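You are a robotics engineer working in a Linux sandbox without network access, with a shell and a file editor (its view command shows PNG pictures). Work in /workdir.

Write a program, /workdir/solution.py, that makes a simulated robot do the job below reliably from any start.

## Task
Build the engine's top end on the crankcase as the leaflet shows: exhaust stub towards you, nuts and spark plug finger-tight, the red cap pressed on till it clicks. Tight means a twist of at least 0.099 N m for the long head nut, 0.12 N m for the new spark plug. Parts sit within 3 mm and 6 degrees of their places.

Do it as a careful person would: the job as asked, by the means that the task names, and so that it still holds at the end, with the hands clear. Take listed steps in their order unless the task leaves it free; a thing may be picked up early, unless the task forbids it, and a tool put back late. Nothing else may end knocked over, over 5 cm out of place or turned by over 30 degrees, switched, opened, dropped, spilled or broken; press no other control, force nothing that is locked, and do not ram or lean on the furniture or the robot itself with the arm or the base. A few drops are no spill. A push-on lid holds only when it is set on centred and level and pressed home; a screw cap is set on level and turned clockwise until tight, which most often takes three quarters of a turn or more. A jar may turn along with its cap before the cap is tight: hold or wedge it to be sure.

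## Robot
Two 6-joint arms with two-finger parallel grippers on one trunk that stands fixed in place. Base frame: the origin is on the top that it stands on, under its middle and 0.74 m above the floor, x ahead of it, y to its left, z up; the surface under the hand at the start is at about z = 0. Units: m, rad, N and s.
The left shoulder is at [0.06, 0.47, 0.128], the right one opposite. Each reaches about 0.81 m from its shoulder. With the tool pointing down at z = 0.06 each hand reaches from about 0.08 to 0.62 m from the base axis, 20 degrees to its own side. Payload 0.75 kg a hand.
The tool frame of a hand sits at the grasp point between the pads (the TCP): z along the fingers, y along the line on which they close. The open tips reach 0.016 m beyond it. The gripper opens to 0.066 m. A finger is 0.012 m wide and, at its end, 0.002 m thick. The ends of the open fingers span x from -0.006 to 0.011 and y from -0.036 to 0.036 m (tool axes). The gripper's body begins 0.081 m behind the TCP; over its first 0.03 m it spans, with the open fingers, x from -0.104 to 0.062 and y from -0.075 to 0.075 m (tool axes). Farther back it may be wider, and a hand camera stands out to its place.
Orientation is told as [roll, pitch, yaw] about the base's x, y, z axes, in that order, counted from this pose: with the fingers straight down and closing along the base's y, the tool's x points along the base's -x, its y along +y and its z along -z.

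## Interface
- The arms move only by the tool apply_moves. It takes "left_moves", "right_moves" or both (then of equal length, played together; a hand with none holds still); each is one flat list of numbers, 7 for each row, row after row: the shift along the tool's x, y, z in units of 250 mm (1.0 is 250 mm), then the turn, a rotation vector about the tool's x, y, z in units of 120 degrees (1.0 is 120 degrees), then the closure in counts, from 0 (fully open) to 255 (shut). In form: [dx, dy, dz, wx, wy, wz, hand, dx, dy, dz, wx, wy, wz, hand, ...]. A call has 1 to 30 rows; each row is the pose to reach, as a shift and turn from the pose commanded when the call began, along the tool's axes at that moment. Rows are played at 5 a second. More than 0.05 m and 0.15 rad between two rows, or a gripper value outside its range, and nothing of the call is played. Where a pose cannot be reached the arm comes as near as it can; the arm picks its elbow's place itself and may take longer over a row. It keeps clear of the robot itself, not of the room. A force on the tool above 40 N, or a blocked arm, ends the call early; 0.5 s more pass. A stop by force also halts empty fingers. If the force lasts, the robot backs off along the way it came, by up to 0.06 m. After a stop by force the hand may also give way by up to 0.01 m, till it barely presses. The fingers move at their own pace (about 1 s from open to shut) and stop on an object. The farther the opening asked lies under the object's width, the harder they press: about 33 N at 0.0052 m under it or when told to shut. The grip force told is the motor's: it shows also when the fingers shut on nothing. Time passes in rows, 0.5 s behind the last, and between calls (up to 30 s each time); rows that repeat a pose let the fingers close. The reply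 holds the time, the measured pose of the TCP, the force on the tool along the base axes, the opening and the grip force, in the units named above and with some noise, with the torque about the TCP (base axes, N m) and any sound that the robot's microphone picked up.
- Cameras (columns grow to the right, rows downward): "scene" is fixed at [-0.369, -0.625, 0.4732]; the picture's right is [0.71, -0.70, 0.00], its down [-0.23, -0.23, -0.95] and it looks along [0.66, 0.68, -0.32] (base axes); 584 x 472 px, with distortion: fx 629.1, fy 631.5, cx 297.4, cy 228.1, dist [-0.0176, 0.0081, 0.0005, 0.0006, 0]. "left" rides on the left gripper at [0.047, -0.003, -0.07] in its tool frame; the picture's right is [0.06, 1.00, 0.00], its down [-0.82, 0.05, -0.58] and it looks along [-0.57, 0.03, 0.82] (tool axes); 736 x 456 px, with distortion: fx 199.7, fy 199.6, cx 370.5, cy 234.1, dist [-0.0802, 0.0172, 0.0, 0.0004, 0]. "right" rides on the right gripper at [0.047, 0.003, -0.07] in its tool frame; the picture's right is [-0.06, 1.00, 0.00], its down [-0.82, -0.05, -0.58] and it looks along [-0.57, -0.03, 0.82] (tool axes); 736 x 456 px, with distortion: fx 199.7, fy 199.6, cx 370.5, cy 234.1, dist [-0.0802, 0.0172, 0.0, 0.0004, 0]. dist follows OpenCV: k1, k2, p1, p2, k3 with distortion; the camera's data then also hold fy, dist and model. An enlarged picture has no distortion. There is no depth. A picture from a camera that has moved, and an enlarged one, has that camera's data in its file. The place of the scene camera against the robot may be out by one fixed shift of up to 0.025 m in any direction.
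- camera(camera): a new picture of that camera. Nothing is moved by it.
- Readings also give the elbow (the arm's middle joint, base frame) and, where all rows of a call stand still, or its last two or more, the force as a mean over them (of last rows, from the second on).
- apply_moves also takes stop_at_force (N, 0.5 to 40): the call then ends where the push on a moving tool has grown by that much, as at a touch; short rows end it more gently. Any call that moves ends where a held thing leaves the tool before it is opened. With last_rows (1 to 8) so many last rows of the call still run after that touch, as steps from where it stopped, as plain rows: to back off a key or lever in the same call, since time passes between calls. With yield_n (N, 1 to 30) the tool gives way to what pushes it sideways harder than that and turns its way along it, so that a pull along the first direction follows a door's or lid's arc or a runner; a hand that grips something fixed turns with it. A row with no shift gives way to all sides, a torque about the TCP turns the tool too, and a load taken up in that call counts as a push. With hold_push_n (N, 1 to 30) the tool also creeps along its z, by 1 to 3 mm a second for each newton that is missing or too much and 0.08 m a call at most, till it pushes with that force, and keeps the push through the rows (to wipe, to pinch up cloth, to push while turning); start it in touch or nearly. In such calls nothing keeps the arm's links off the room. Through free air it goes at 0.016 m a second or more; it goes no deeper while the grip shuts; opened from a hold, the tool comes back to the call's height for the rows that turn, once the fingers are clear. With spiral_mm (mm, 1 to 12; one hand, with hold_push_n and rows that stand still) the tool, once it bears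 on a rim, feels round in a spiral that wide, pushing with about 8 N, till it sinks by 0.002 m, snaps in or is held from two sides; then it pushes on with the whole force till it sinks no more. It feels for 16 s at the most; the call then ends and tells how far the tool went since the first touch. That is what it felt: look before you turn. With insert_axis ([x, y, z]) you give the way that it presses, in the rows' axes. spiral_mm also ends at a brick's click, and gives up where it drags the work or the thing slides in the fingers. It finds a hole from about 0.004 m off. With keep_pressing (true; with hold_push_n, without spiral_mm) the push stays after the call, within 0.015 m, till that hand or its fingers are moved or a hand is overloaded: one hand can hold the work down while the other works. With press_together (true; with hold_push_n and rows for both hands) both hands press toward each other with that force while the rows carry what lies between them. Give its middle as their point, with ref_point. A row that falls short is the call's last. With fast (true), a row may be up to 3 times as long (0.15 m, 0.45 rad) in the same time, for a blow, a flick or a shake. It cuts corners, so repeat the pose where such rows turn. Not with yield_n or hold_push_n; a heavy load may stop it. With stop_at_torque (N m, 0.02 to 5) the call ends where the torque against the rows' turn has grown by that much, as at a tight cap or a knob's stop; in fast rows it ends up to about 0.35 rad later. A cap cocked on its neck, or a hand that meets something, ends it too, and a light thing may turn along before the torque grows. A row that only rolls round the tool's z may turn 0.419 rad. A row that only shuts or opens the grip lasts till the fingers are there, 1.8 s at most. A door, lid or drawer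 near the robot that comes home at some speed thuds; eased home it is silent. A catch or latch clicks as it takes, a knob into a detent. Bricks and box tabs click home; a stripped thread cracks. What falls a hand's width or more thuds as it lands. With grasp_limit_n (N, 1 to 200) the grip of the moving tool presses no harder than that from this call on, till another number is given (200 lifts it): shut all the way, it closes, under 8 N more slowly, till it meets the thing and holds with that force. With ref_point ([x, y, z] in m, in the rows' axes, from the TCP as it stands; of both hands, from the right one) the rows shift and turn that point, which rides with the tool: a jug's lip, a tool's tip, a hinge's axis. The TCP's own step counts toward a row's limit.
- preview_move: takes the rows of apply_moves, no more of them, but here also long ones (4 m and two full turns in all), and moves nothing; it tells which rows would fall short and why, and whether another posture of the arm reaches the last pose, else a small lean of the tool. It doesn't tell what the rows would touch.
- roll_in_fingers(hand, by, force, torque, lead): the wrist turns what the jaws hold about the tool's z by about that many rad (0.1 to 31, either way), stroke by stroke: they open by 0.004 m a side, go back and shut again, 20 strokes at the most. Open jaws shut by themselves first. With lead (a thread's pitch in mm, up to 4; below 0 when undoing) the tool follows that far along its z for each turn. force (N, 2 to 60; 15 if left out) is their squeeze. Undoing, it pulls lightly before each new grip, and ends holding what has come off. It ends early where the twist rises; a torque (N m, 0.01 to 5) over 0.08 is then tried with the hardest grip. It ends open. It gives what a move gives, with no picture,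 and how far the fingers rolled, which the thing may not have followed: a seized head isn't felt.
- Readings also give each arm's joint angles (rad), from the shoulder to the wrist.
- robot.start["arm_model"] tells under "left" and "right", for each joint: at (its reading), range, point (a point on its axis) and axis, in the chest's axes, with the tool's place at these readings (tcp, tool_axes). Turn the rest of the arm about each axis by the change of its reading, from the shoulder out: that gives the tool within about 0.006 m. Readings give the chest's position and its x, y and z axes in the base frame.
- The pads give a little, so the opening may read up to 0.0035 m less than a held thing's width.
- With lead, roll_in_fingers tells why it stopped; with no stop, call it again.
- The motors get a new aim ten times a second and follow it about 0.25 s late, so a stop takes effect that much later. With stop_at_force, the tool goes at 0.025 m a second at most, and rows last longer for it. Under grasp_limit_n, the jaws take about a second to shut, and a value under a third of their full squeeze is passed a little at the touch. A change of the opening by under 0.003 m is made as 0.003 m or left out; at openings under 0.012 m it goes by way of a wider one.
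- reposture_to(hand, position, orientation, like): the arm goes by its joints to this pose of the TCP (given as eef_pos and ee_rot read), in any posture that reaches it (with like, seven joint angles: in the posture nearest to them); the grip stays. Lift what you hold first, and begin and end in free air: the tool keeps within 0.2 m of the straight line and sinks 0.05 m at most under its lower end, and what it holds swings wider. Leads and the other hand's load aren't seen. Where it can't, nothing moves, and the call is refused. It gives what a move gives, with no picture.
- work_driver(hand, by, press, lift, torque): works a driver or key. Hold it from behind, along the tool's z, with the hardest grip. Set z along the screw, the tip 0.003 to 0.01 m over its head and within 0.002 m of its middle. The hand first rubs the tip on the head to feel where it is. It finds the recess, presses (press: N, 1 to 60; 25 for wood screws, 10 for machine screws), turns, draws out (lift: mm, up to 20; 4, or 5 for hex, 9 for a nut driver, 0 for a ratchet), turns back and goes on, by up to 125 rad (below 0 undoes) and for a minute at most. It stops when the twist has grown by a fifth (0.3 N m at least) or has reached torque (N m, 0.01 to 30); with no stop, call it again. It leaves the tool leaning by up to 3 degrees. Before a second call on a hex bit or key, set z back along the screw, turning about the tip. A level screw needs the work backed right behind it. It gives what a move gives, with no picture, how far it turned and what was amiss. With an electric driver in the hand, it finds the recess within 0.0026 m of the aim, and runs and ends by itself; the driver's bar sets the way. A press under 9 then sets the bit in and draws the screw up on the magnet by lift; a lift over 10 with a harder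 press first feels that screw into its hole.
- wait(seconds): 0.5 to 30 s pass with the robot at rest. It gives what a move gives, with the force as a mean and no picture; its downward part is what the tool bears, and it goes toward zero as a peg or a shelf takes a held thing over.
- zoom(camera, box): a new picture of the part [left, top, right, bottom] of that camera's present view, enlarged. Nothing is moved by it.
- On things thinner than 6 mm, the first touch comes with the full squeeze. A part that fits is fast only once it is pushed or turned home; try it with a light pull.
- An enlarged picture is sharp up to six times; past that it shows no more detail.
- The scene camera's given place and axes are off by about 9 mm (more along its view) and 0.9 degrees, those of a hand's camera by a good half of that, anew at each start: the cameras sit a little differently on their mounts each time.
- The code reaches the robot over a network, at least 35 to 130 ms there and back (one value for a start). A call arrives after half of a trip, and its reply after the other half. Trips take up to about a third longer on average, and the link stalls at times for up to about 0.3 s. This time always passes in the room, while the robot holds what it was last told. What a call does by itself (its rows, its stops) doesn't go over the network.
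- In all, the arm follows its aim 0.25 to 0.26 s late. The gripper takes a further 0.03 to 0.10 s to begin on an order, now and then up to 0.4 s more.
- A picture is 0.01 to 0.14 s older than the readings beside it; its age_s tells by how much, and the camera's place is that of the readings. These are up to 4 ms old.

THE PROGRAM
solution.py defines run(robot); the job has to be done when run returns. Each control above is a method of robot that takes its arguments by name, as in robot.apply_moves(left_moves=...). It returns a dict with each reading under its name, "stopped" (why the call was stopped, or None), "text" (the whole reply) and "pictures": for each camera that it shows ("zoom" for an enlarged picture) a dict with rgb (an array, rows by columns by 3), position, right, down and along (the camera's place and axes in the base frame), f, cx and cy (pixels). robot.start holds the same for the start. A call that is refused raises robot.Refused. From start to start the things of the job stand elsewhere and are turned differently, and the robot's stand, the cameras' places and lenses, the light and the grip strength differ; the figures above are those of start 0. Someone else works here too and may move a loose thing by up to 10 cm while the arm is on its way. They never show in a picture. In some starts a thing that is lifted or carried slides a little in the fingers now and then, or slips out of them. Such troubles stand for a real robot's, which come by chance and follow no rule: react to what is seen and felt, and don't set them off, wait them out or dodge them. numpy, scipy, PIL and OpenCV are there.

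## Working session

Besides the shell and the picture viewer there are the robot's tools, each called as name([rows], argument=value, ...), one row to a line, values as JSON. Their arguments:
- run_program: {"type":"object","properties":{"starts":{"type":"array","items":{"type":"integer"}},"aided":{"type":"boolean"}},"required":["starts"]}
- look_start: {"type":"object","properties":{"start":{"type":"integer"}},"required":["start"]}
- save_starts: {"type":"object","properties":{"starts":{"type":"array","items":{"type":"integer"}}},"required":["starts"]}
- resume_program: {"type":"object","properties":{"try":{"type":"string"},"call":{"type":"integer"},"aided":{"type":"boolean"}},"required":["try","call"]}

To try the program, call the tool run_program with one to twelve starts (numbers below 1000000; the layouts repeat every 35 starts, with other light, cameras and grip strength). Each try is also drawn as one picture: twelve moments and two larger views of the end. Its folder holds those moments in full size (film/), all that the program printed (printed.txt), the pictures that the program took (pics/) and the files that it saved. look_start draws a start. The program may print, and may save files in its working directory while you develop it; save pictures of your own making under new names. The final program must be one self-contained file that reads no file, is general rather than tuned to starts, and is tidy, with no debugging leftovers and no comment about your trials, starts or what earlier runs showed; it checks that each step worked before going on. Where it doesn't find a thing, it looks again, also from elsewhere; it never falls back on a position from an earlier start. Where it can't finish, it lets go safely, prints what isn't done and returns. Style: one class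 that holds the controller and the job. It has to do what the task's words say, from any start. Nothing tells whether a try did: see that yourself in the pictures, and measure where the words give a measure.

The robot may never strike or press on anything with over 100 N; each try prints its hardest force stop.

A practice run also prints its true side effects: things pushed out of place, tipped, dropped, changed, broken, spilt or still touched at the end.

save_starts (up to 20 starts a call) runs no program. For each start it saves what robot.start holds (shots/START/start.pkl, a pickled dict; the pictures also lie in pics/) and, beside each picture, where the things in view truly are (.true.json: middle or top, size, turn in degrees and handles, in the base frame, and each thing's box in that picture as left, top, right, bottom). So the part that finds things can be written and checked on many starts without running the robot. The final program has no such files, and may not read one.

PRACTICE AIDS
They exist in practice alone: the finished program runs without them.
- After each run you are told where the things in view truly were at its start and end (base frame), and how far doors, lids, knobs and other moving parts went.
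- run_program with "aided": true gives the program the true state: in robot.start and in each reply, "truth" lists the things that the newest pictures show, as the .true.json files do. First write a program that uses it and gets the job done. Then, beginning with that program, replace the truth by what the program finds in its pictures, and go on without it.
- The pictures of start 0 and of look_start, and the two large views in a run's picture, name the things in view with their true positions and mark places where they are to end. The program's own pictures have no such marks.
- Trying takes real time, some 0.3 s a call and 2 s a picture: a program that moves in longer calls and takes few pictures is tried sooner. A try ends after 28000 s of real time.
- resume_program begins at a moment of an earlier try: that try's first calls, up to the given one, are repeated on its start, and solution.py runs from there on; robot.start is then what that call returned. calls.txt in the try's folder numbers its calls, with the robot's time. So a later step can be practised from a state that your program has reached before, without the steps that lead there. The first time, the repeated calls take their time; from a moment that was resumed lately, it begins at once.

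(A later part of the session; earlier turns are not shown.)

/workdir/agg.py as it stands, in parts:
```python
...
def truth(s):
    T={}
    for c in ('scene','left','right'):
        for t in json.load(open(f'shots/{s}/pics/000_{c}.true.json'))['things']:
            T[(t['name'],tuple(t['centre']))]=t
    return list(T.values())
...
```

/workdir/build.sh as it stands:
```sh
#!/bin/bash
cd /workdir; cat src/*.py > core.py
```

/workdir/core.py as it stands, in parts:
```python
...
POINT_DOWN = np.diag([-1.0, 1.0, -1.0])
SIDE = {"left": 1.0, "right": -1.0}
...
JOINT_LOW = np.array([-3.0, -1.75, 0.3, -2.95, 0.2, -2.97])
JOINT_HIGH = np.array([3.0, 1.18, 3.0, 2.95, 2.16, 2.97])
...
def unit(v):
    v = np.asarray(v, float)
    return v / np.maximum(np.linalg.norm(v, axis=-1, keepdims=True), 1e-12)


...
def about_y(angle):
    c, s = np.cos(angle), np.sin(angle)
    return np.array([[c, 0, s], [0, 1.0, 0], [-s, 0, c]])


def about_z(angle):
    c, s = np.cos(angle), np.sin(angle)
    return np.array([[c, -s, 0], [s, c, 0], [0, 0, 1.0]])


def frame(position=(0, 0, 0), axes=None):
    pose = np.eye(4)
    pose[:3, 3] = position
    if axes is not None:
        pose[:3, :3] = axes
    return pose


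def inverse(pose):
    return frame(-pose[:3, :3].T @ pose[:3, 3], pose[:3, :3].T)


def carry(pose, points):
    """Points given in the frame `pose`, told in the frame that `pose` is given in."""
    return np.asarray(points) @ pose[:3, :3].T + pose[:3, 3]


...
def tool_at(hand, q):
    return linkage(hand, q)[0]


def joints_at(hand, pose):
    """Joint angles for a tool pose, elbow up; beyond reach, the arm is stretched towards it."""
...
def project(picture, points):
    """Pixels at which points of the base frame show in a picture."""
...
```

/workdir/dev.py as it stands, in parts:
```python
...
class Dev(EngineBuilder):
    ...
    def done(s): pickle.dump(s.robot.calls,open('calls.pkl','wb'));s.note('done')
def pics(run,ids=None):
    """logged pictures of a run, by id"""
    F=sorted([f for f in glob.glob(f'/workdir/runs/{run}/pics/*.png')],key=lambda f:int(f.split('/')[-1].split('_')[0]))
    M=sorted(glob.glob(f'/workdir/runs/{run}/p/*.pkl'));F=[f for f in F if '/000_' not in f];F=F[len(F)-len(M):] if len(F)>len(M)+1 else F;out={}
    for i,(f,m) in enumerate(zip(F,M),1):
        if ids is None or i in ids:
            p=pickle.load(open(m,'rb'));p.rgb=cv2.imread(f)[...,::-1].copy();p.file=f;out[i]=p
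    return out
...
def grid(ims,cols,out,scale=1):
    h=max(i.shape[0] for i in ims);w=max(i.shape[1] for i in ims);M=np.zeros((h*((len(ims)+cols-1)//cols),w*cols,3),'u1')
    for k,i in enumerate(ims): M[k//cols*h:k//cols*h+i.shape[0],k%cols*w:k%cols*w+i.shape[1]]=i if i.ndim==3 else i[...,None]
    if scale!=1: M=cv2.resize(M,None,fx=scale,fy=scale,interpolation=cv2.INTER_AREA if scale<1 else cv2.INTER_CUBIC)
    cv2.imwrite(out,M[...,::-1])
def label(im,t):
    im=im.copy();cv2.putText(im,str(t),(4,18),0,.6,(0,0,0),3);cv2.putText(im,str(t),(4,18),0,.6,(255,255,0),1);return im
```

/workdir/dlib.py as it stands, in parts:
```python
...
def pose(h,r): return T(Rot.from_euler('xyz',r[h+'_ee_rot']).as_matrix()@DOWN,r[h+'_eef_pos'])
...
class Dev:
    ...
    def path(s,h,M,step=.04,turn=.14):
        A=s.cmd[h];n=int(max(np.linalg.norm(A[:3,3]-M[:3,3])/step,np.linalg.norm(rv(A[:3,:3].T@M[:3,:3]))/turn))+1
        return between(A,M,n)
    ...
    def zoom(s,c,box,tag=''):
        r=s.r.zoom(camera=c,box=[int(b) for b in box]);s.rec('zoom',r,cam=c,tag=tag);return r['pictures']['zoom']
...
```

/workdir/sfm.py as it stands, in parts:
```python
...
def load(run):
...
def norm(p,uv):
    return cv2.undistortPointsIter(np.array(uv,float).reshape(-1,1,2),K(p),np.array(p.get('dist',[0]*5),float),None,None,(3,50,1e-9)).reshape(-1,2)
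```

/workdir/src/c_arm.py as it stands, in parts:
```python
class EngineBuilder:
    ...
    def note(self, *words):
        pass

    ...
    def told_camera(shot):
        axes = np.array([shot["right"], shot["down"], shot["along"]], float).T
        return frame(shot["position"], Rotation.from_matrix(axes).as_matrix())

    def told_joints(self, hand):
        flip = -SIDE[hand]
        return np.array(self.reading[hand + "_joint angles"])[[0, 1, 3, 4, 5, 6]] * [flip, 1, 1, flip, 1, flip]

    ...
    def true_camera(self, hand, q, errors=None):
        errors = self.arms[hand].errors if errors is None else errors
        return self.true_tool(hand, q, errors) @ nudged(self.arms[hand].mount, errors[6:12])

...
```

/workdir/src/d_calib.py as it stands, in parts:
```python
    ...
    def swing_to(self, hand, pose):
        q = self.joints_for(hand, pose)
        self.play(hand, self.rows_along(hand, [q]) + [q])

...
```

```bash
cd /workdir; cat src/a_head.py src/c_arm.py src/d_calib.py
```

```text
"""Builds the top end of a two-stroke engine on its crankcase with two arms."""
from types import SimpleNamespace as Record

import cv2
import numpy as np
import scipy.sparse.linalg
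from scipy import sparse
from scipy.spatial.transform import Rotation

MM = 0.001
UP = np.array([0.0, 0.0, 1.0])
POINT_DOWN = np.diag([-1.0, 1.0, -1.0])
SIDE = {"left": 1.0, "right": -1.0}
OTHER = {"left": "right", "right": "left"}

# The arm: link lengths, joint ranges and the slack that friction leaves in each joint.
UPPER_ARM = np.array([0.06, 0.0, 0.3])
FOREARM = 0.3
HAND = 0.2
JOINT_LOW = np.array([-3.0, -1.75, 0.3, -2.95, 0.2, -2.97])
JOINT_HIGH = np.array([3.0, 1.18, 3.0, 2.95, 2.16, 2.97])
JOINT_SLACK = np.array([0.003, 0.011, 0.007, 0.003, 0.004, 0.003])
FULL_OPENING = 0.066


class Trouble(Exception):
    """A step did not work out."""


def unit(v):
    v = np.asarray(v, float)
    return v / np.maximum(np.linalg.norm(v, axis=-1, keepdims=True), 1e-12)


def turn(vector):
    return cv2.Rodrigues(np.asarray(vector, float))[0]


def turn_of(matrix):
    return Rotation.from_matrix(matrix).as_rotvec()


def about_y(angle):
    c, s = np.cos(angle), np.sin(angle)
    return np.array([[c, 0, s], [0, 1.0, 0], [-s, 0, c]])


def about_z(angle):
    c, s = np.cos(angle), np.sin(angle)
    return np.array([[c, -s, 0], [s, c, 0], [0, 0, 1.0]])


def frame(position=(0, 0, 0), axes=None):
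    pose = np.eye(4)
    pose[:3, 3] = position
    if axes is not None:
        pose[:3, :3] = axes
    return pose


def inverse(pose):
    return frame(-pose[:3, :3].T @ pose[:3, 3], pose[:3, :3].T)


def carry(pose, points):
    """Points given in the frame `pose`, told in the frame that `pose` is given in."""
    return np.asarray(points) @ pose[:3, :3].T + pose[:3, 3]


def nudged(pose, step):
    """The pose shifted by step[:3] and turned about its own origin by step[3:], in outer axes."""
    return frame(pose[:3, 3] + step[:3], turn(step[3:]) @ pose[:3, :3])


def shifted(pose, shift):
    return frame(pose[:3, 3] + shift, pose[:3, :3])


def step_between(start, end):
    return np.r_[end[:3, 3] - start[:3, 3], turn_of(end[:3, :3] @ start[:3, :3].T)]


def shoulder_of(hand):
    return np.array([0.06, 0.47 * SIDE[hand], 0.128])


def linkage(hand, q):
    """The tool's pose, the elbow and the wrist at the joint angles q."""
    upper = about_z(q[0]) @ about_y(q[1])
    elbow = shoulder_of(hand) + upper @ UPPER_ARM
    fore = upper @ about_y(q[2])
    wrist = elbow + fore[:, 2] * FOREARM
    axes = fore @ about_z(q[3]) @ about_y(q[4]) @ about_z(q[5])
    return frame(wrist + axes[:, 2] * HAND, axes), elbow, wrist


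def tool_at(hand, q):
    return linkage(hand, q)[0]


def joints_at(hand, pose):
    """Joint angles for a tool pose, elbow up; beyond reach, the arm is stretched towards it."""
    w = pose[:3, 3] - pose[:3, 2] * HAND - shoulder_of(hand)
    upper, crook = np.linalg.norm(UPPER_ARM), np.arctan2(UPPER_ARM[0], UPPER_ARM[2])
    bend = np.arccos(np.clip((w @ w - upper ** 2 - FOREARM ** 2) / (2 * upper * FOREARM), -1, 1))
    heading = np.arctan2(w[1], w[0])
    lean = (np.arctan2(np.hypot(w[0], w[1]), w[2]) - crook
            - np.arctan2(FOREARM * np.sin(bend), upper + FOREARM * np.cos(bend)))
    rest = (about_z(heading) @ about_y(lean + bend + crook)).T @ pose[:3, :3]
    return np.array([heading, lean, bend + crook, np.arctan2(rest[1, 2], rest[0, 2]),
                     np.arccos(np.clip(rest[2, 2], -1, 1)), np.arctan2(rest[2, 1], -rest[2, 0])])


def project(picture, points):
    """Pixels at which points of the base frame show in a picture."""
    local = (points - picture.pose[:3, 3]) @ picture.pose[:3, :3]
    depth = np.maximum(local[..., 2], 1e-3)
    u, v = local[..., 0] / depth, local[..., 1] / depth
    if picture.dist is not None:
        k1, k2, p1, p2, _ = picture.dist
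        r2 = np.minimum(u * u + v * v, 1e3)
        radial = 1 + k1 * r2 + k2 * r2 * r2
        u, v = (u * radial + 2 * p1 * u * v + p2 * (r2 + 2 * u * u),
                v * radial + p1 * (r2 + 2 * v * v) + 2 * p2 * u * v)
    return np.stack([u * picture.fx + picture.cx, v * picture.fy + picture.cy], -1)


def sample(image, pixels, border=cv2.BORDER_CONSTANT):
    pixels = np.clip(pixels, -1e4, 1e4).astype(np.float32)
    return cv2.remap(image, pixels[..., 0], pixels[..., 1], cv2.INTER_LINEAR, borderMode=border)


def peak_offset(before, peak, after):
    """Where between three samples a parabola through them peaks."""
    return 0.5 * (before - after) / np.minimum(before - 2 * peak + after, -1e-9)


class EngineBuilder:
    """The controller of the two arms and the job that they do."""

    def __init__(self, robot):
        self.robot = robot
        self.reading = robot.start
        self.arms = {}
        for hand in SIDE:
            told = self.told_pose(hand)
            mount = inverse(told) @ self.told_camera(robot.start["pictures"][hand])
            self.arms[hand] = Record(aim=told, closure=0, errors=np.zeros(15), mount=mount, held=None)

    def note(self, *words):
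        pass

    # ---- readings and the arms' own errors ----

    def told_pose(self, hand):
        axes = Rotation.from_euler("xyz", self.reading[hand + "_ee_rot"]).as_matrix() @ POINT_DOWN
        return frame(self.reading[hand + "_eef_pos"], axes)

    @staticmethod
    def told_camera(shot):
        axes = np.array([shot["right"], shot["down"], shot["along"]], float).T
        return frame(shot["position"], Rotation.from_matrix(axes).as_matrix())

    def told_joints(self, hand):
        flip = -SIDE[hand]
        return np.array(self.reading[hand + "_joint angles"])[[0, 1, 3, 4, 5, 6]] * [flip, 1, 1, flip, 1, flip]

    def joint_errors(self, hand, q, errors=None):
        """What the joints truly stand off their readings: fixed offsets, and sag under the arm's weight."""
        errors = self.arms[hand].errors if errors is None else errors
        pose, elbow, wrist = linkage(hand, q)
        out = np.array([np.cos(q[0]), np.sin(q[0]), 0])
        bend = np.zeros(6)
        bend[1] = errors[12] * ((wrist - shoulder_of(hand)) @ out - 0.4) / 0.4
        bend[2] = errors[13] * ((wrist - elbow) @ out - 0.28) / 0.28
        bend[4] = errors[14] * (about_z(q[0]) @ about_y(q[1] + q[2]) @ about_z(q[3]))[:, 1] @ np.cross(UP, pose[:3, 2])
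        return errors[:6] + bend

    def true_tool(self, hand, q, errors=None):
        return tool_at(hand, q + self.joint_errors(hand, q, errors))

    def true_camera(self, hand, q, errors=None):
        errors = self.arms[hand].errors if errors is None else errors
        return self.true_tool(hand, q, errors) @ nudged(self.arms[hand].mount, errors[6:12])

    def tool(self, hand):
        """Where the tool truly is."""
        return self.true_tool(hand, self.told_joints(hand))

    def joints_for(self, hand, pose):
        """The joint readings at which the tool truly has this pose."""
        q = joints_at(hand, pose)
        return q - self.joint_errors(hand, q - self.arms[hand].errors[:6])

    # ---- moving ----

    def play(self, hand, path, **options):
        """Plays joint readings as rows; tells why the arm was stopped, or None."""
        arm = self.arms[hand]
        poses = [tool_at(hand, q) for q in path]
        for first in range(0, len(poses), 30):
            rows = []
            for pose in poses[first:first + 30]:
                step = inverse(arm.aim) @ pose
                rows += [*step[:3, 3] / 0.25, *turn_of(step[:3, :3]) / np.radians(120), arm.closure]
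            self.reading = self.robot.apply_moves(**{hand + "_moves": [float(v) for v in rows]}, **options)
            arm.aim = pose
            if self.reading["stopped"]:
                arm.aim = self.told_pose(hand)
                self.note("stopped", hand, self.reading["stopped"])
                return self.reading["stopped"]
        return None

    def rows_along(self, hand, corners, pace=1.0):
        """Joint readings from the present aim through the corners, spaced so that each makes one row."""
        last = joints_at(hand, self.arms[hand].aim)
        rows = []
        for corner in corners:
            count = 1
            while True:
                leg = [last + (corner - last) * k / count for k in range(count + 1)]
                poses = [tool_at(hand, q) for q in leg]
                steps = np.array([step_between(a, b) for a, b in zip(poses, poses[1:])])
                excess = max(np.linalg.norm(steps[:, :3], axis=1).max() / 0.046,
                             np.linalg.norm(steps[:, 3:], axis=1).max() / 0.14,
                             np.abs(corner - last).max() / count / 0.2) / pace
                if excess <= 1:
                    break
                count = max(count + 1, int(count * excess))
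            rows += leg[1:]
            last = corner
        return rows

    # ---- pictures ----

    def picture(self, hand, box=None):
        if box is None:
            shot = self.robot.camera(camera=hand)["pictures"][hand]
        else:
            shot = self.robot.zoom(camera=hand, box=[int(round(v)) for v in box])["pictures"]["zoom"]
        q = self.told_joints(hand)
        return Record(rgb=np.asarray(shot["rgb"], np.uint8), hand=hand, joints=q, told=self.told_camera(shot),
                      pose=self.true_camera(hand, q), fx=shot["f"], fy=shot.get("fy", shot["f"]),
                      cx=shot["cx"], cy=shot["cy"], dist=shot.get("dist"),
                      opening=self.reading[hand + "_opening"])

    # ---- calibration on the bench top's pattern ----

    def survey_poses(self, hand):
        """Tool poses high over the bench that see all of it and turn every joint."""
        stations = [(0.30, 0.44, 0.25, 0, 0, 0), (0.40, 0.34, 0.25, 15, 0, -40), (0.40, 0.24, 0.26, 10, -20, -100),
                    (0.40, 0.10, 0.26, 10, -20, -30), (0.31, 0.20, 0.29, 0, 20, 40), (0.30, 0.08, 0.26, 0, -15, 20),
                    (0.20, 0.06, 0.26, -5, -15, -60), (0.17, 0.10, 0.25, -25, -5, -130), (0.16, 0.24, 0.25, -10, 0, -170),
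                    (0.24, 0.22, 0.27, 0, -35, -90), (0.28, 0.30, 0.29, 35, -10, -10), (0.22, 0.30, 0.28, -15, 15, 50)]
        poses = []
        for x, y, z, ahead, outward, yaw in stations:
            lean = turn(np.radians([outward * SIDE[hand], -ahead, 0]))
            poses.append(frame([x, y * SIDE[hand], z], lean @ about_z(np.radians(yaw) * SIDE[hand]) @ POINT_DOWN))
        return poses

    def park_pose(self, hand):
        return frame([0.27, 0.47 * SIDE[hand], 0.28], POINT_DOWN)

    def swing_to(self, hand, pose):
        q = self.joints_for(hand, pose)
        self.play(hand, self.rows_along(hand, [q]) + [q])

    def survey(self):
        pictures = []
        for hand in SIDE:
            self.swing_to(hand, self.park_pose(hand))
        for hand in SIDE:
            for pose in self.survey_poses(hand):
                self.swing_to(hand, pose)
                pictures.append(self.picture(hand))
            self.swing_to(hand, self.park_pose(hand))
        return pictures

    @staticmethod
    def tint(rgb):
        """Colour without brightness: the logarithms of red and of blue over green."""
        level = np.log(rgb.astype(np.float32) + 6)
        return np.stack([level[..., 0] - level[..., 1], level[..., 2] - level[..., 1]], -1)

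    def bench_mask(self, picture):
        tint = self.tint(cv2.GaussianBlur(picture.rgb, (0, 0), 1.0))
        return np.linalg.norm(tint - self.arms[picture.hand].bench_tint, axis=-1) < 0.14

    def learn_bench_tint(self, hand, pictures):
        """The bench's green is the commonest colour in the upper part of a hand's pictures."""
        tints = np.concatenate([self.tint(cv2.GaussianBlur(p.rgb[:170, 150:-150], (0, 0), 1.5))[::3, ::3].reshape(-1, 2)
                                for p in pictures if p.hand == hand])
        counts, reds, blues = np.histogram2d(*tints.T, bins=100, range=[[-1, 1], [-1, 1]])
        red, blue = np.unravel_index(cv2.GaussianBlur(counts, (0, 0), 2).argmax(), counts.shape)
        self.arms[hand].bench_tint = np.float32([reds[red] + 0.01, blues[blue] + 0.01])

    def bench_pattern(self, picture, grid):
        """The bench's mottling as seen from above, where it shows, and how finely it is resolved there."""
        rays = grid - picture.pose[:3, 3].astype(np.float32)
        distance = np.linalg.norm(rays, axis=-1)
        steep = picture.pose[2, 3] / distance
        pixels = project(picture, grid)
        clear = cv2.erode(self.bench_mask(picture).astype(np.uint8), np.ones((5, 5), np.uint8))
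        mask = (sample(clear, pixels) * (rays @ picture.pose[:3, 2] > 0.4 * distance) * (steep > 0.42)).astype(np.float32)
        level = sample(np.log(picture.rgb.mean(-1, dtype=np.float32) + 5), pixels) * mask
        fine, coarse = (cv2.GaussianBlur(level, (0, 0), s) / (cv2.GaussianBlur(mask, (0, 0), s) + 1e-4) for s in (1.2, 6))
        return np.clip(fine - coarse, -0.12, 0.12) * mask, mask, steep / distance

    def match_patches(self, pictures, reach):
        """Finds the same patches of bench in several pictures: their places, and each sighting's ray."""
        cell, half = 1.5 * MM, 16
        x, y = np.meshgrid(np.arange(0.66, -0.06, -cell), np.arange(0.62, -0.62, -cell), indexing="ij")
        grid = np.stack([x, y, 0 * x], -1).astype(np.float32)
        edge = half + reach + 1
        spots = np.s_[edge:-edge:18, edge:-edge:18]
        patterns, covers, merits = [], [], []
        for picture in pictures:
            pattern, mask, detail = self.bench_pattern(picture, grid)
            patterns.append((pattern * 1000).astype(np.int8))
            covers.append(cv2.blur(mask, (2 * half + 1, 2 * half + 1))[spots])
            merits.append(detail[spots] * covers[-1] ** 4)
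        covers, merits = np.array(covers) > 0.75, np.array(merits)
        places, sightings = [], []
        for a, b in np.argwhere(covers.sum(0) >= 2):
            i, j = edge + 18 * a, edge + 18 * b
            best = np.argmax(merits[:, a, b] * covers[:, a, b])
            patch = patterns[best][i - half:i + half + 1, j - half:j + half + 1].astype(np.float32)
            found = [(best, np.zeros(2))]
            for k in np.flatnonzero(covers[:, a, b]):
                window = patterns[k][i - edge + 1:i + edge, j - edge + 1:j + edge].astype(np.float32)
                fit = cv2.matchTemplate(window, patch, cv2.TM_CCOEFF_NORMED)
                r, c = np.unravel_index(fit.argmax(), fit.shape)
                if k != best and fit[r, c] > 0.55 and 0 < r < 2 * reach and 0 < c < 2 * reach:
                    found.append((k, np.array([r + peak_offset(*fit[r - 1:r + 2, c]),
                                               c + peak_offset(*fit[r, c - 1:c + 2])]) - reach))
            if len(found) > 1:
                for k, offset in found:
                    ray = grid[i, j] - [*(offset * cell), 0] - pictures[k].pose[:3, 3]
                    sightings.append((k, len(places), *unit(ray) @ pictures[k].pose[:3, :3]))
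                places.append(grid[i, j, :2])
        if len(places) < 30:
            raise Trouble("the bench top shows too little pattern to calibrate the arms on")
        return np.array(places, float), np.array(sightings)

    def adjust_errors(self, pictures, places, sightings, noise):
        """Bundle adjustment of the arms' errors, a little play for each picture, and the patches' places."""
        view, place = sightings[:, 0].astype(int), sightings[:, 1].astype(int)
        count, hands = len(pictures), list(SIDE)
        spread = np.r_[np.tile([0.03] * 5 + [0.03] + [0.006] * 3 + [0.009] * 3 + [0.006] * 3, 2),
                       np.tile([0.3 * MM] * 3 + [0.001] * 3, count)]
        values = np.r_[self.arms["left"].errors, self.arms["right"].errors, np.zeros(6 * count)]
        for k in range(12):
            chain = np.zeros((6 * count, len(values)))
            chain[:, 30:] = np.eye(6 * count)
            for n, picture in enumerate(pictures):
                first = 15 * hands.index(picture.hand)
                errors = values[first:first + 15]
                pose = self.true_camera(picture.hand, picture.joints, errors)
                picture.pose = nudged(pose, values[30 + 6 * n:36 + 6 * n])
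                if k % 4 == 0:
                    picture.slopes = np.array([step_between(pose, self.true_camera(picture.hand, picture.joints, errors + d))
                                               for d in 1e-5 * np.eye(15)]).T / 1e-5
                chain[6 * n:6 * n + 6, first:first + 15] = picture.slopes
            poses = np.array([picture.pose for picture in pictures])[view]
            seen = np.einsum("nij,nj->ni", poses[:, :3, :3], sightings[:, 2:])
            across = unit(np.cross(seen, UP))
            tangents = np.stack([across, np.cross(seen, across) / np.abs(seen[:, 2:])], 1)
            rays = np.c_[places[place], np.zeros(len(place))] - poses[:, :3, 3]
            distance = np.linalg.norm(rays, axis=1)[:, None, None]
            miss = np.einsum("nki,ni->nk", tangents, unit(rays))
            by_place = (tangents - miss[..., None] * unit(rays)[:, None]) / distance
            size = np.linalg.norm(miss, axis=1)
            weight = 1 / noise / np.sqrt(1 + (size / max(noise, 0.03 * 0.6 ** k)) ** 2)
            slopes = np.concatenate([-by_place, np.cross(tangents, unit(rays)[:, None]), by_place[..., :2]], 2)
            columns = np.c_[6 * view[:, None] + np.arange(6), 6 * count + 2 * place[:, None] + np.arange(2)]
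            jacobian = sparse.csr_matrix(((slopes * weight[:, None, None]).ravel(),
                                          (np.repeat(np.arange(2 * len(view)), 8), np.repeat(columns, 2, 0).ravel())))
            jacobian = jacobian @ sparse.block_diag([chain, sparse.eye(2 * len(places))], "csr")
            prior = np.r_[1 / spread ** 2, np.ones(2 * len(places))]
            gradient = jacobian.T @ (miss * weight[:, None]).ravel() + prior * np.r_[values, np.zeros(2 * len(places))]
            step = -sparse.linalg.spsolve((jacobian.T @ jacobian + sparse.diags(prior)).tocsc(), gradient)
            values += step[:len(values)]
            places += step[len(values):].reshape(-1, 2)
        self.arms["left"].errors, self.arms["right"].errors = values[:15], values[15:30]
        self.note("calib", len(places), len(view), np.median(size).round(5), (size < 0.004).mean().round(2),
                  "play", (values[30:].reshape(-1, 6).std(0) * 1e3).round(2))
        return np.mean(size < 0.004)

    def calibrate(self, pictures):
        for hand in SIDE:
            self.learn_bench_tint(hand, pictures)
        for reach, noise in ((26, 0.006), (12, 0.003), (4, 0.0016)):
            agreement = self.adjust_errors(pictures, *self.match_patches(pictures, reach), noise)
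        return agreement > 0.6
```

View /workdir/start0/pics/000_scene.png

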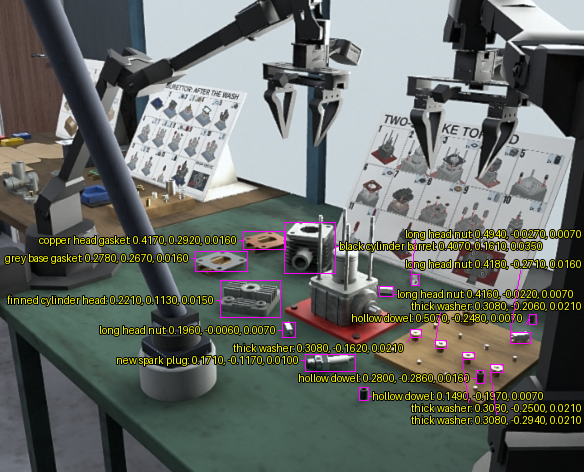

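```bash
cd /workdir; cat an7.py; cat agg.py; python3 -c "
from agg import *
for k,t in enumerate(truth(0).items() if isinstance(truth(0),dict) else truth(0)): print(t)
"; ls runs/006_start0; python3 an7.py 006_start0
```

```text
from dev import *
import sys
out=[]
for run in sys.argv[1:]:
    b=Off(run,'calib');P=pics(run,range(1,25))
    x,y=np.meshgrid(np.arange(.64,-.02,-.001),np.arange(.6,-.45,-.001),indexing='ij');G=np.stack([x,y,0*x+.007],-1).astype('f4')
    acc=np.zeros(x.shape+(3,),'f4');W=np.zeros(x.shape,'f4');gr=W.copy()
    for p in P.values():
        p.pose=b.true_camera(p.hand,p.joints);uv=project(p,G);r=G-p.pose[:3,3].astype('f4');d=np.linalg.norm(r,axis=-1)
        m=np.zeros(p.rgb.shape[:2],'f4');m[:170]=1;m[:300,320:420]=1
        w=sample(m,uv)*(r@p.pose[:3,2]>.4*d)*((p.pose[2,3]/d)**8/d**2)
        acc+=sample(p.rgb,uv)*w[...,None];W+=w;gr+=w*sample(b.bench_mask(p).astype('f4'),uv)
    out+=[(acc/(W[...,None]+1e-9)).astype('u1')]
    if len(out)==1: out+=[(gr/(W+1e-9)*255).astype('u1')]
grid(out,2,'v/a.png',.9)
import json,pickle,numpy as np
def truth(s):
    T={}
    for c in ('scene','left','right'):
        for t in json.load(open(f'shots/{s}/pics/000_{c}.true.json'))['things']:
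            T[(t['name'],tuple(t['centre']))]=t
    return list(T.values())
if __name__=='__main__':
  import collections
  by=collections.defaultdict(list)
  for s in range(35):
    st=pickle.load(open(f'shots/{s}/start.pkl','rb'))
    T=truth(s)
    for t in T: by[t['name']].append((s,t))
    p=st['pictures']
    print(s,np.round(p['scene']['position'],2),round(p['scene']['f']),p['scene']['rgb'].shape[:2],round(p['left']['f']),round(p['right']['f']),p['left']['rgb'].shape[:2],np.round(st['left_eef_pos'],2),np.round(st['right_eef_pos'],2),np.round(st['arm_model']['left']['point'][1],2),np.round(st['chest position'],3),len(T))
  for k,v in by.items():
    c=np.array([t['centre'] for s,t in v])
    print(k,len(v),c.min(0),c.max(0),set(tuple(t['size']) for s,t in v),collections.Counter(t['tilt'] for s,t in v),collections.Counter(tuple(t['foot_top_z']) for s,t in v))
  print(st.keys(), p['left'].keys())
{'name': 'grey base gasket', 'centre': [0.278, 0.267, 0.016], 'size': [0.076, 0.076, 0.002], 'yaw': -87.0, 'tilt': 0, 'foot_top_z': [0.015, 0.017], 'box': [626, 100, 722, 161]}
{'name': 'copper head gasket', 'centre': [0.417, 0.292, 0.016], 'size': [0.076, 0.076, 0.002], 'yaw': -96.0, 'tilt': 0, 'foot_top_z': [0.015, 0.017], 'box': [609, 193, 652, 225]}
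{'name': 'black cylinder barrel', 'centre': [0.407, 0.161, 0.035], 'size': [0.082, 0.112, 0.07], 'yaw': -60.0, 'tilt': 0, 'foot_top_z': [0.0, 0.07], 'box': [537, 180, 611, 224]}
{'name': 'finned cylinder head', 'centre': [0.221, 0.113, 0.015], 'size': [0.084, 0.084, 0.03], 'yaw': 30.0, 'tilt': 0, 'foot_top_z': [0.0, 0.03], 'box': [547, 45, 639, 135]}
{'name': 'hollow dowel', 'centre': [0.28, -0.286, 0.016], 'size': [0.01, 0.01, 0.014], 'yaw': -11.0, 'tilt': 0, 'foot_top_z': [0.009, 0.023], 'box': [325, 136, 333, 144]}
{'name': 'thick washer', 'centre': [0.308, -0.162, 0.021], 'size': [0.016, 0.016, 0.003], 'yaw': -90.0, 'tilt': 0, 'foot_top_z': [0.019, 0.022], 'box': [400, 151, 410, 161]}
{'name': 'hollow dowel', 'centre': [0.507, -0.248, 0.007], 'size': [0.01, 0.01, 0.014], 'yaw': -25.0, 'tilt': 0, 'foot_top_z': [0.0, 0.014]}
{'name': 'thick washer', 'centre': [0.308, -0.206, 0.021], 'size': [0.016, 0.016, 0.003], 'yaw': -90.0, 'tilt': 0, 'foot_top_z': [0.019, 0.022], 'box': [374, 151, 384, 161]}
{'name': 'hollow dowel', 'centre': [0.149, -0.197, 0.007], 'size': [0.01, 0.01, 0.014], 'yaw': 147.0, 'tilt': 0, 'foot_top_z': [0.0, 0.014], 'box': [381, 29, 388, 41]}
{'name': 'thick washer', 'centre': [0.308, -0.25, 0.021], 'size': [0.016, 0.016, 0.003], 'yaw': -90.0, 'tilt': 0, 'foot_top_z': [0.019, 0.022], 'box': [347, 152, 356, 162]}
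{'name': 'thick washer', 'centre': [0.308, -0.294, 0.021], 'size': [0.016, 0.016, 0.003], 'yaw': -90.0, 'tilt': 0, 'foot_top_z': [0.019, 0.022], 'box': [321, 153, 330, 163]}
{'name': 'long head nut', 'centre': [0.196, -0.006, 0.007], 'size': [0.013, 0.015, 0.024], 'yaw': 144.0, 'tilt': 90, 'foot_top_z': [0.0, 0.013], 'box': [502, 65, 523, 86]}
{'name': 'long head nut', 'centre': [0.416, -0.022, 0.007], 'size': [0.013, 0.015, 0.024], 'yaw': -150.0, 'tilt': 90, 'foot_top_z': [0.0, 0.013]}
{'name': 'long head nut', 'centre': [0.418, -0.271, 0.016], 'size': [0.013, 0.015, 0.024], 'yaw': -54.0, 'tilt': 90, 'foot_top_z': [0.009, 0.022], 'box': [340, 208, 352, 222]}
{'name': 'long head nut', 'centre': [0.494, -0.027, 0.007], 'size': [0.013, 0.015, 0.024], 'yaw': 122.0, 'tilt': 90, 'foot_top_z': [0.0, 0.013]}
{'name': 'new spark plug', 'centre': [0.171, -0.117, 0.01], 'size': [0.024, 0.021, 0.069], 'yaw': 60.0, 'tilt': 90, 'foot_top_z': [0.0, 0.021], 'box': [423, 21, 463, 81]}
calls.pkl
calls.txt
calls_full.txt
film
film.png
log.txt
p
pics
printed.txt
solution.py
state_calib.pkl
sysid.pkl
```

View /workdir/v/a.png

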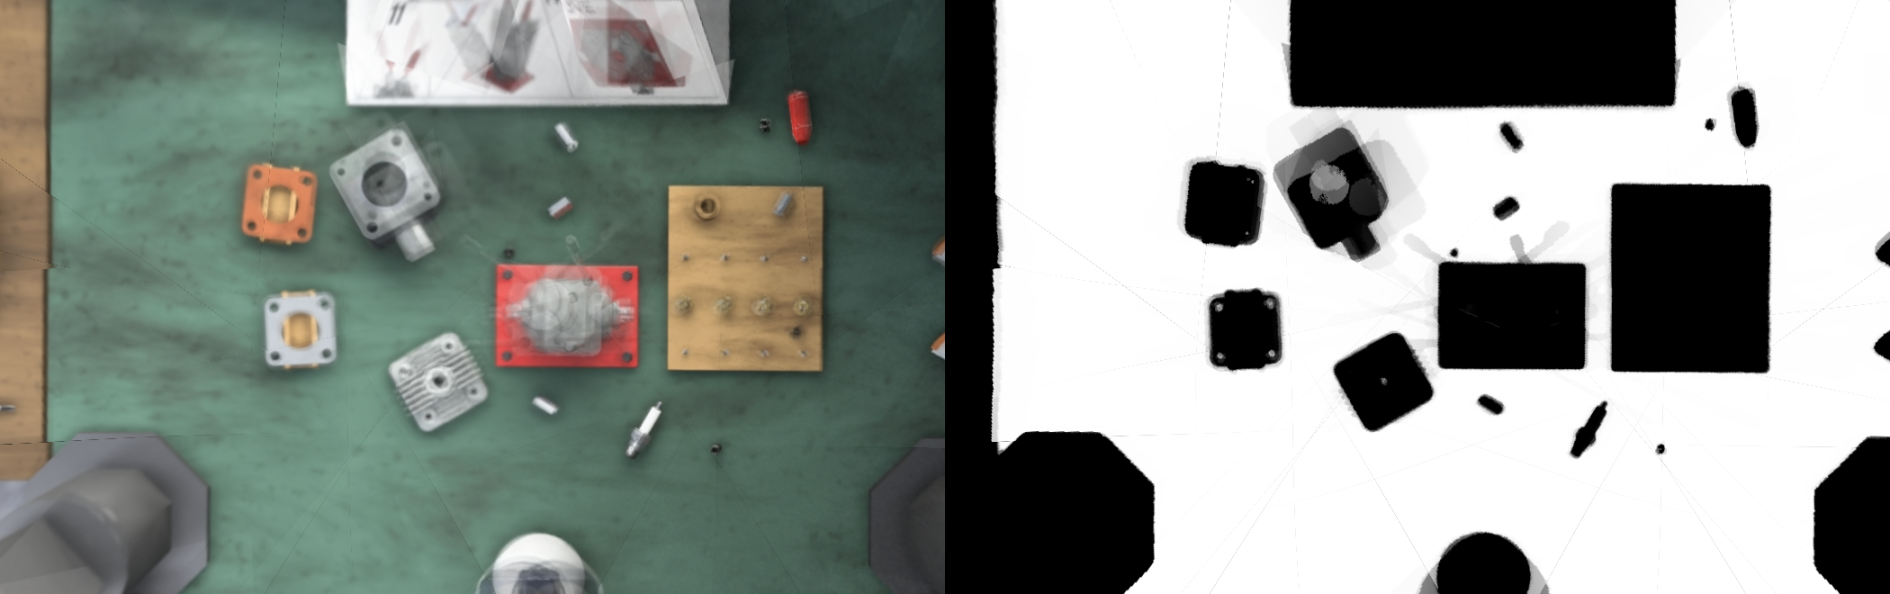

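```bash
cd /workdir; head -60 runs/006_start0/calls.txt | tail -15; cat runs/006_start0/log.txt; cat runs/006_start0/printed.txt | tail -40
```

```text
46 63.4 s apply_moves
47 63.5 s camera
48 66.5 s apply_moves
49 66.6 s camera
50 69.7 s apply_moves
51 69.7 s camera
52 72.3 s apply_moves
53 84.8 s apply_moves
54 105.4 s wait
55 106.2 s apply_moves
56 107.0 s apply_moves
57 107.8 s apply_moves
58 108.6 s apply_moves
59 109.4 s apply_moves
60 110.2 s apply_moves
[52 53s cpu1 p24] surveyed
[52 58s cpu4 p24] calib 551 3074 0.00139 0.87 play [0.11 0.11 0.12 0.69 0.5  0.47]
[52 66s cpu7 p24] calib 571 3460 0.00108 0.89 play [0.15 0.2  0.22 1.12 0.76 0.86]
[52 69s cpu10 p24] calib 575 3521 0.00095 0.9 play [0.2  0.28 0.28 1.34 0.97 1.13]
[52 69s cpu10 p24] True
[52 69s cpu10 p24] left [-0.77 -0.33  0.77  1.35  0.05  0.4 ] [ 3.2 -2.9 -1. ] [ 0.15 -0.49  0.05  0.05 -0.09 -0.22]
[52 69s cpu10 p24] right [-1.15 -0.58  0.32  2.18  2.26 -1.81] [-4.3  4.6  1.8] [ 0.15 -0.09 -0.19  0.15  0.15  0.06]
[52 69s cpu10 p24] CHECKPOINT calib call 52
[116 118s cpu11 p24] done
```

```bash
cd /workdir; python3 - <<'E'
import re
s=open('src/c_arm.py').read()
s=s.replace('''            mount = inverse(told) @ self.told_camera(robot.start["pictures"][hand])
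            self.arms[hand] = Record(aim=told, closure=0, errors=np.zeros(15), mount=mount, held=None)
''','''            shot = robot.start["pictures"][hand]
            self.arms[hand] = Record(aim=told, closure=0, errors=np.zeros(15), held=None, lens=self.lens_of(shot),
                                     mount=inverse(told) @ self.told_camera(shot))
''')
a=s.index('    def picture(self, hand, box=None):')
s=s[:a]+'''    @staticmethod
    def lens_of(shot):
        height, width = np.shape(shot["rgb"])[:2]
        return dict(fx=shot["f"], fy=shot.get("fy", shot["f"]), cx=shot["cx"], cy=shot["cy"], dist=shot.get("dist"),
                    size=np.array([width, height]))

    def picture(self, hand, box=None):
        if box is None:
            shot = self.robot.camera(camera=hand)["pictures"][hand]
        else:
            shot = self.robot.zoom(camera=hand, box=[int(round(v)) for v in box])["pictures"]["zoom"]
        q = self.told_joints(hand)
        return Record(rgb=np.asarray(shot["rgb"], np.uint8), hand=hand, joints=q, pose=self.true_camera(hand, q),
                      **self.lens_of(shot))

    def view(self, hand, q=None):
        """What a hand's camera would see at the joint readings q, or sees now."""
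        return Record(pose=self.true_camera(hand, self.told_joints(hand) if q is None else q), **self.arms[hand].lens)

    def close_up(self, hand, middle, radius):
        """An enlarged picture of a ball-shaped piece of the room."""
        view = self.view(hand)
        pixels = project(view, middle + radius * np.r_[view.pose[:3, :2].T, -view.pose[:3, :2].T])
        share = np.clip((np.ptp(pixels, axis=0) / view.size).max(), 1 / 6, 1)
        corner = np.clip(pixels.mean(0) - share * view.size / 2, 0, (1 - share) * view.size)
        return self.picture(hand, [*corner, *(corner + share * view.size)])

'''
open('src/c_arm.py','w').write(s)
E
./build.sh
cat >> dev.py <<'E'
def view_pose(b,hand,eye,target,down=0.0):
    """tool pose with the camera at eye, target along tool z (tilted by down)"""
    eye=np.array(eye,float);z=unit(np.array(target)-eye);best=None;q0=b.told_joints(hand)
    for r in np.radians(np.arange(0,360,10)):
        x=unit(np.cross([0.01,1,0.02],z));R=np.c_[x,np.cross(z,x),z]@about_z(r)@about_y(down)
        T=frame(eye-R@b.arms[hand].mount[:3,3],R);q=joints_at(hand,T)
        bad=np.linalg.norm(tool_at(hand,q)[:3,3]-T[:3,3])*1000+100*np.maximum(0,np.maximum(q-JOINT_HIGH,JOINT_LOW-q)).sum()
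        low=min(carry(T,[[-.104,.04,-.09],[-.104,-.04,-.09],[.062,0,-.09],[0,.075,-.09],[0,-.075,-.09],[0,0,.016]])[:,2])
        c=bad+.05*abs(q[5])+50*max(0,.05-low)
        if best is None or c<best[0]: best=(c,T)
    return best
E
cat > solution.py <<'E'
import sys; sys.path.insert(0,'/workdir')
from dev import *
def run(robot):
    b=Dev(robot,'/workdir/runs/006_start0/state_calib.pkl')
    for h in SIDE:
        b.arms[h].lens=b.lens_of(pickle.load(open('/workdir/shots/0/start.pkl','rb'))['pictures'][h])
    def go(h,T):
        b.swing_to(h,T)
    def shot(h,tag,p,r): b.tag=tag;b.close_up(h,np.array(p,float),r)
    C=np.array([.29,-.03,0])
    h='right'
    go(h,frame([.33,-.2,.27],POINT_DOWN))
    shot(h,'washer',[.308,-.206,.02],.012);shot(h,'board',[.33,-.23,.01],.12)
    go(h,frame([.335,-.03,.225],about_z(0)@POINT_DOWN))
    shot(h,'case',C+[0,0,.08],.06);shot(h,'case',C+[0,0,.12],.08);b.picture(h)
    go(h,frame([.29,-.09,.235],about_z(np.pi/2)@POINT_DOWN))
    go(h,frame([.29,-.03,.225],about_z(np.pi/2)@POINT_DOWN))
    shot(h,'case',C+[0,0,.08],.06);shot(h,'case',C+[0,0,.15],.07)
    go(h,frame([.3,-.25,.26],POINT_DOWN))
    for eye,tg in(([.29,-.27,.15],C+[0,0,.13]),([.17,-.25,.17],C+[0,0,.12])):
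        c,T=view_pose(b,h,eye,tg);b.note(c,T[:3,3]);go(h,T)
        shot(h,'side',C+[0,0,.11],.11);shot(h,'side',C+[0,0,.17],.035);shot(h,'side',C+[0,0,.10],.035);b.picture(h)
    shot(h,'plug',[.171,-.117,.01],.035)
    go(h,frame([.3,-.3,.2],POINT_DOWN))
    for tag,p,r in(('plug',[.171,-.117,.01],.035),('dowel',[.149,-.197,.007],.01),('washer',[.308,-.206,.02],.012),('socket',[.415,-.185,.02],.02),('nut',[.418,-.271,.016],.016),('cap',[.515,-.288,.01],.03)):
        p=np.array(p);go(h,frame(p+[.047,0,.07],POINT_DOWN));shot(h,tag,p,r)
        go(h,frame(p+[0,0,.045],POINT_DOWN));shot(h,tag,p,r)
        go(h,frame(p+[0,0,.12],POINT_DOWN))
    go(h,frame([.3,-.3,.2],POINT_DOWN))
    c,T=view_pose(b,h,[.308,-.40,.09],[.308,-.25,.02]);b.note(c,T[:3,3]);go(h,T)
    shot(h,'peg',[.308,-.294,.018],.012);shot(h,'peg',[.36,-.294,.015],.03);shot(h,'socket',[.415,-.185,.02],.03)
    go(h,frame([.3,-.3,.2],POINT_DOWN))
    go(h,frame([.3,-.1,.26],POINT_DOWN))
    h='left'
    for tag,p,r in(('gasket',[.278,.267,.016],.05),('copper',[.417,.292,.016],.05),('barrel',[.415,.165,.07],.065),('head',[.221,.113,.03],.06)):
        p=np.array(p);go(h,frame(p+[.047,0,.09],POINT_DOWN));shot(h,tag,p,r)
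        go(h,frame(p+[-.04,0,.06],POINT_DOWN));shot(h,tag,p,r)
        go(h,frame(p*[1,1,0]+[0,0,.2],POINT_DOWN))
    go(h,frame([.3,.3,.22],POINT_DOWN))
    c,T=view_pose(b,h,[.24,.33,.13],[.26,.2,.03]);b.note(c,T[:3,3]);go(h,T)
    shot(h,'gasket',[.278,.267,.016],.05);shot(h,'head',[.221,.113,.02],.05);shot(h,'barrel',[.41,.16,.035],.06)
    go(h,frame([.3,.3,.25],POINT_DOWN))
    c,T=view_pose(b,h,[.3,.2,.33],[.3,-.1,.33]);b.note(c,T[:3,3]);go(h,T)
    for yaw in(0,np.pi/2,np.pi):
        go('right',frame([.3,-.1,.26],about_z(yaw)@POINT_DOWN));b.tag='grip';b.close_up(h,np.array([.3,-.1,.34]),.14);b.close_up(h,np.array([.3,-.1,.285]),.05)
    b.done()
E
```

```text
(no output)
```

resume_program(try="006_start0", call=52)

```text
start 0: the program ran to its end; ended at 171 s after 97 calls; force stops 1, the hardest at 47 N; side effects: none; picture: runs/007_start0/film.png
truly, at the start (base frame, m): grey base gasket middle [0.278, 0.267, 0.016], turned -87.0 degrees; copper head gasket middle [0.417, 0.292, 0.016], turned -96.0 degrees; black cylinder barrel middle [0.407, 0.161, 0.035], turned -60.0 degrees; finned cylinder head middle [0.221, 0.113, 0.015], turned 30.0 degrees; hollow dowel middle [0.28, -0.286, 0.016], turned -11.0 degrees; thick washer middle [0.308, -0.162, 0.021], turned -90.0 degrees; hollow dowel middle [0.507, -0.248, 0.007], turned -25.0 degrees; thick washer middle [0.308, -0.206, 0.021], turned -90.0 degrees; hollow dowel middle [0.149, -0.197, 0.007], turned 147.0 degrees; thick washer middle [0.308, -0.25, 0.021], turned -90.0 degrees; thick washer middle [0.308, -0.294, 0.021], turned -90.0 degrees; long head nut middle [0.196, -0.006, 0.007], turned 144.0 degrees; long head nut middle [0.416, -0.022, 0.007], turned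 -150.0 degrees; long head nut middle [0.418, -0.271, 0.016], turned -54.0 degrees; long head nut middle [0.494, -0.027, 0.007], turned 122.0 degrees; new spark plug middle [0.171, -0.117, 0.01], turned 60.0 degrees
truly, at the end (base frame, m): grey base gasket middle [0.278, 0.267, 0.016], turned -87.0 degrees; copper head gasket middle [0.417, 0.292, 0.016], turned -96.0 degrees; black cylinder barrel middle [0.407, 0.161, 0.035], turned -60.0 degrees; finned cylinder head middle [0.221, 0.113, 0.015], turned 30.0 degrees; hollow dowel middle [0.28, -0.286, 0.016], turned -11.0 degrees; thick washer middle [0.308, -0.162, 0.021], turned -90.0 degrees; thick washer middle [0.308, -0.206, 0.021], turned -90.0 degrees; hollow dowel middle [0.059, -0.2, 0.007], turned 150.0 degrees; thick washer middle [0.308, -0.25, 0.021], turned -90.0 degrees; hollow dowel middle [0.365, 0.035, 0.007], turned -58.0 degrees; thick washer middle [0.308, -0.294, 0.021], turned -90.0 degrees; long head nut middle [0.196, -0.006, 0.007], turned 144.0 degrees; long head nut middle [0.416, -0.022, 0.007], turned -150.0 degrees; long head nut middle [0.418, -0.271, 0.016], turned -54.0 degrees; long head nut middle [0.494, -0.027, 0.007], turned 122.0 degrees; new spark plug middle [0.171, -0.117, 0.01], turned 60.0 degrees
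```

```bash
cd /workdir; cat runs/007_start0/log.txt; grep -i stop runs/007_start0/calls_full.txt | cut -c1-400; python3 -c "
from dev import *
P=pics('007_start0')
print([(i,p.tag) for i,p in P.items()])
grid([label(P[i].rgb,i) for i in (3,4,6,7)],2,'v/a.png')
grid([label(P[i].rgb,i) for i in (8,9,10,12,13,14)],2,'v/b.png')
"
```

```text
[64 11s cpu0 p7] 0.038961119117042725 [ 0.3345 -0.2019  0.128 ]
[69 17s cpu1 p11] 0.03360701867024832 [ 0.1655 -0.1754  0.1309]
[70 19s cpu1 p11] stopped right stopped in row 14 (right hand): the force on the tool passed its limit at 47 N (the readings are from after the stop); the commanded pose is now the measured one
[107 48s cpu1 p28] 0.07198672464852242 [ 0.3513 -0.3286  0.0781]
[134 71s cpu1 p39] 0.01700187970493171 [0.2883 0.2949 0.0703]
[139 76s cpu1 p42] 0.0004119698941239472 [0.3415 0.1304 0.3064]
[149 86s cpu1 p48] done
70 apply_moves {} 92.5 ['stops so far: 1, the hardest at 47 N', 'stopped in row 14 (right hand): the force on the tool passed its limit at 47 N (the readings are from after the stop); the commanded pose is now the measured one']
76 apply_moves {} 95.6 ['stops so far: 1, the hardest at 47 N']
77 apply_moves {} 97.6 ['stops so far: 1, the hardest at 47 N']
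79 apply_moves {} 98.9 ['stops so far: 1, the hardest at 47 N']
81 apply_moves {} 100.2 ['stops so far: 1, the hardest at 47 N']
82 apply_moves {} 101.6 ['stops so far: 1, the hardest at 47 N']
84 apply_moves {} 102.9 ['stops so far: 1, the hardest at 47 N']
86 apply_moves {} 104.2 ['stops so far: 1, the hardest at 47 N']
87 apply_moves {} 106.2 ['stops so far: 1, the hardest at 47 N']
89 apply_moves {} 107.5 ['stops so far: 1, the hardest at 47 N']
91 apply_moves {} 108.8 ['stops so far: 1, the hardest at 47 N']
92 apply_moves {} 110.4 ['stops so far: 1, the hardest at 47 N']
94 apply_moves {} 111.7 ['stops so far: 1, the hardest at 47 N']
96 apply_moves {} 113.0 ['stops so far: 1, the hardest at 47 N']
97 apply_moves {} 114.4 ['stops so far: 1, the hardest at 47 N']
99 apply_moves {} 115.7 ['stops so far: 1, the hardest at 47 N']
101 apply_moves {} 117.0 ['stops so far: 1, the hardest at 47 N']
102 apply_moves {} 118.6 ['stops so far: 1, the hardest at 47 N']
104 apply_moves {} 119.9 ['stops so far: 1, the hardest at 47 N']
106 apply_moves {} 121.2 ['stops so far: 1, the hardest at 47 N']
107 apply_moves {} 123.2 ['stops so far: 1, the hardest at 47 N']
108 apply_moves {} 126.6 ['stops so far: 1, the hardest at 47 N']
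112 apply_moves {} 130.3 ['stops so far: 1, the hardest at 47 N']
113 apply_moves {} 132.1 ['stops so far: 1, the hardest at 47 N']
114 apply_moves {} 134.3 ['stops so far: 1, the hardest at 47 N']
116 apply_moves {} 135.8 ['stops so far: 1, the hardest at 47 N']
118 apply_moves {} 137.3 ['stops so far: 1, the hardest at 47 N']
119 apply_moves {} 139.3 ['stops so far: 1, the hardest at 47 N']
121 apply_moves {} 140.8 ['stops so far: 1, the hardest at 47 N']
123 apply_moves {} 142.3 ['stops so far: 1, the hardest at 47 N']
124 apply_moves {} 143.8 ['stops so far: 1, the hardest at 47 N']
126 apply_moves {} 145.3 ['stops so far: 1, the hardest at 47 N']
128 apply_moves {} 146.6 ['stops so far: 1, the hardest at 47 N']
129 apply_moves {} 148.2 ['stops so far: 1, the hardest at 47 N']
131 apply_moves {} 149.7 ['stops so far: 1, the hardest at 47 N']
133 apply_moves {} 151.2 ['stops so far: 1, the hardest at 47 N']
134 apply_moves {} 153.0 ['stops so far: 1, the hardest at 47 N']
135 apply_moves {} 155.8 ['stops so far: 1, the hardest at 47 N']
139 apply_moves {} 158.9 ['stops so far: 1, the hardest at 47 N']
140 apply_moves {} 162.5 ['stops so far: 1, the hardest at 47 N']
141 apply_moves {} 163.5 ['stops so far: 1, the hardest at 47 N']
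144 apply_moves {} 166.9 ['stops so far: 1, the hardest at 47 N']
147 apply_moves {} 170.3 ['stops so far: 1, the hardest at 47 N']
[(1, 'washer'), (2, 'board'), (3, 'case'), (4, 'case'), (5, 'case'), (6, 'case'), (7, 'case'), (8, 'side'), (9, 'side'), (10, 'side'), (11, 'side'), (12, 'side'), (13, 'side'), (14, 'side'), (15, 'side'), (16, 'plug'), (17, 'plug'), (18, 'plug'), (19, 'dowel'), (20, 'dowel'), (21, 'washer'), (22, 'washer'), (23, 'socket'), (24, 'socket'), (25, 'nut'), (26, 'nut'), (27, 'cap'), (28, 'cap'), (29, 'peg'), (30, 'peg'), (31, 'socket'), (32, 'gasket'), (33, 'gasket'), (34, 'copper'), (35, 'copper'), (36, 'barrel'), (37, 'barrel'), (38, 'head'), (39, 'head'), (40, 'gasket'), (41, 'head'), (42, 'barrel'), (43, 'grip'), (44, 'grip'), (45, 'grip'), (46, 'grip'), (47, 'grip'), (48, 'grip')]
```

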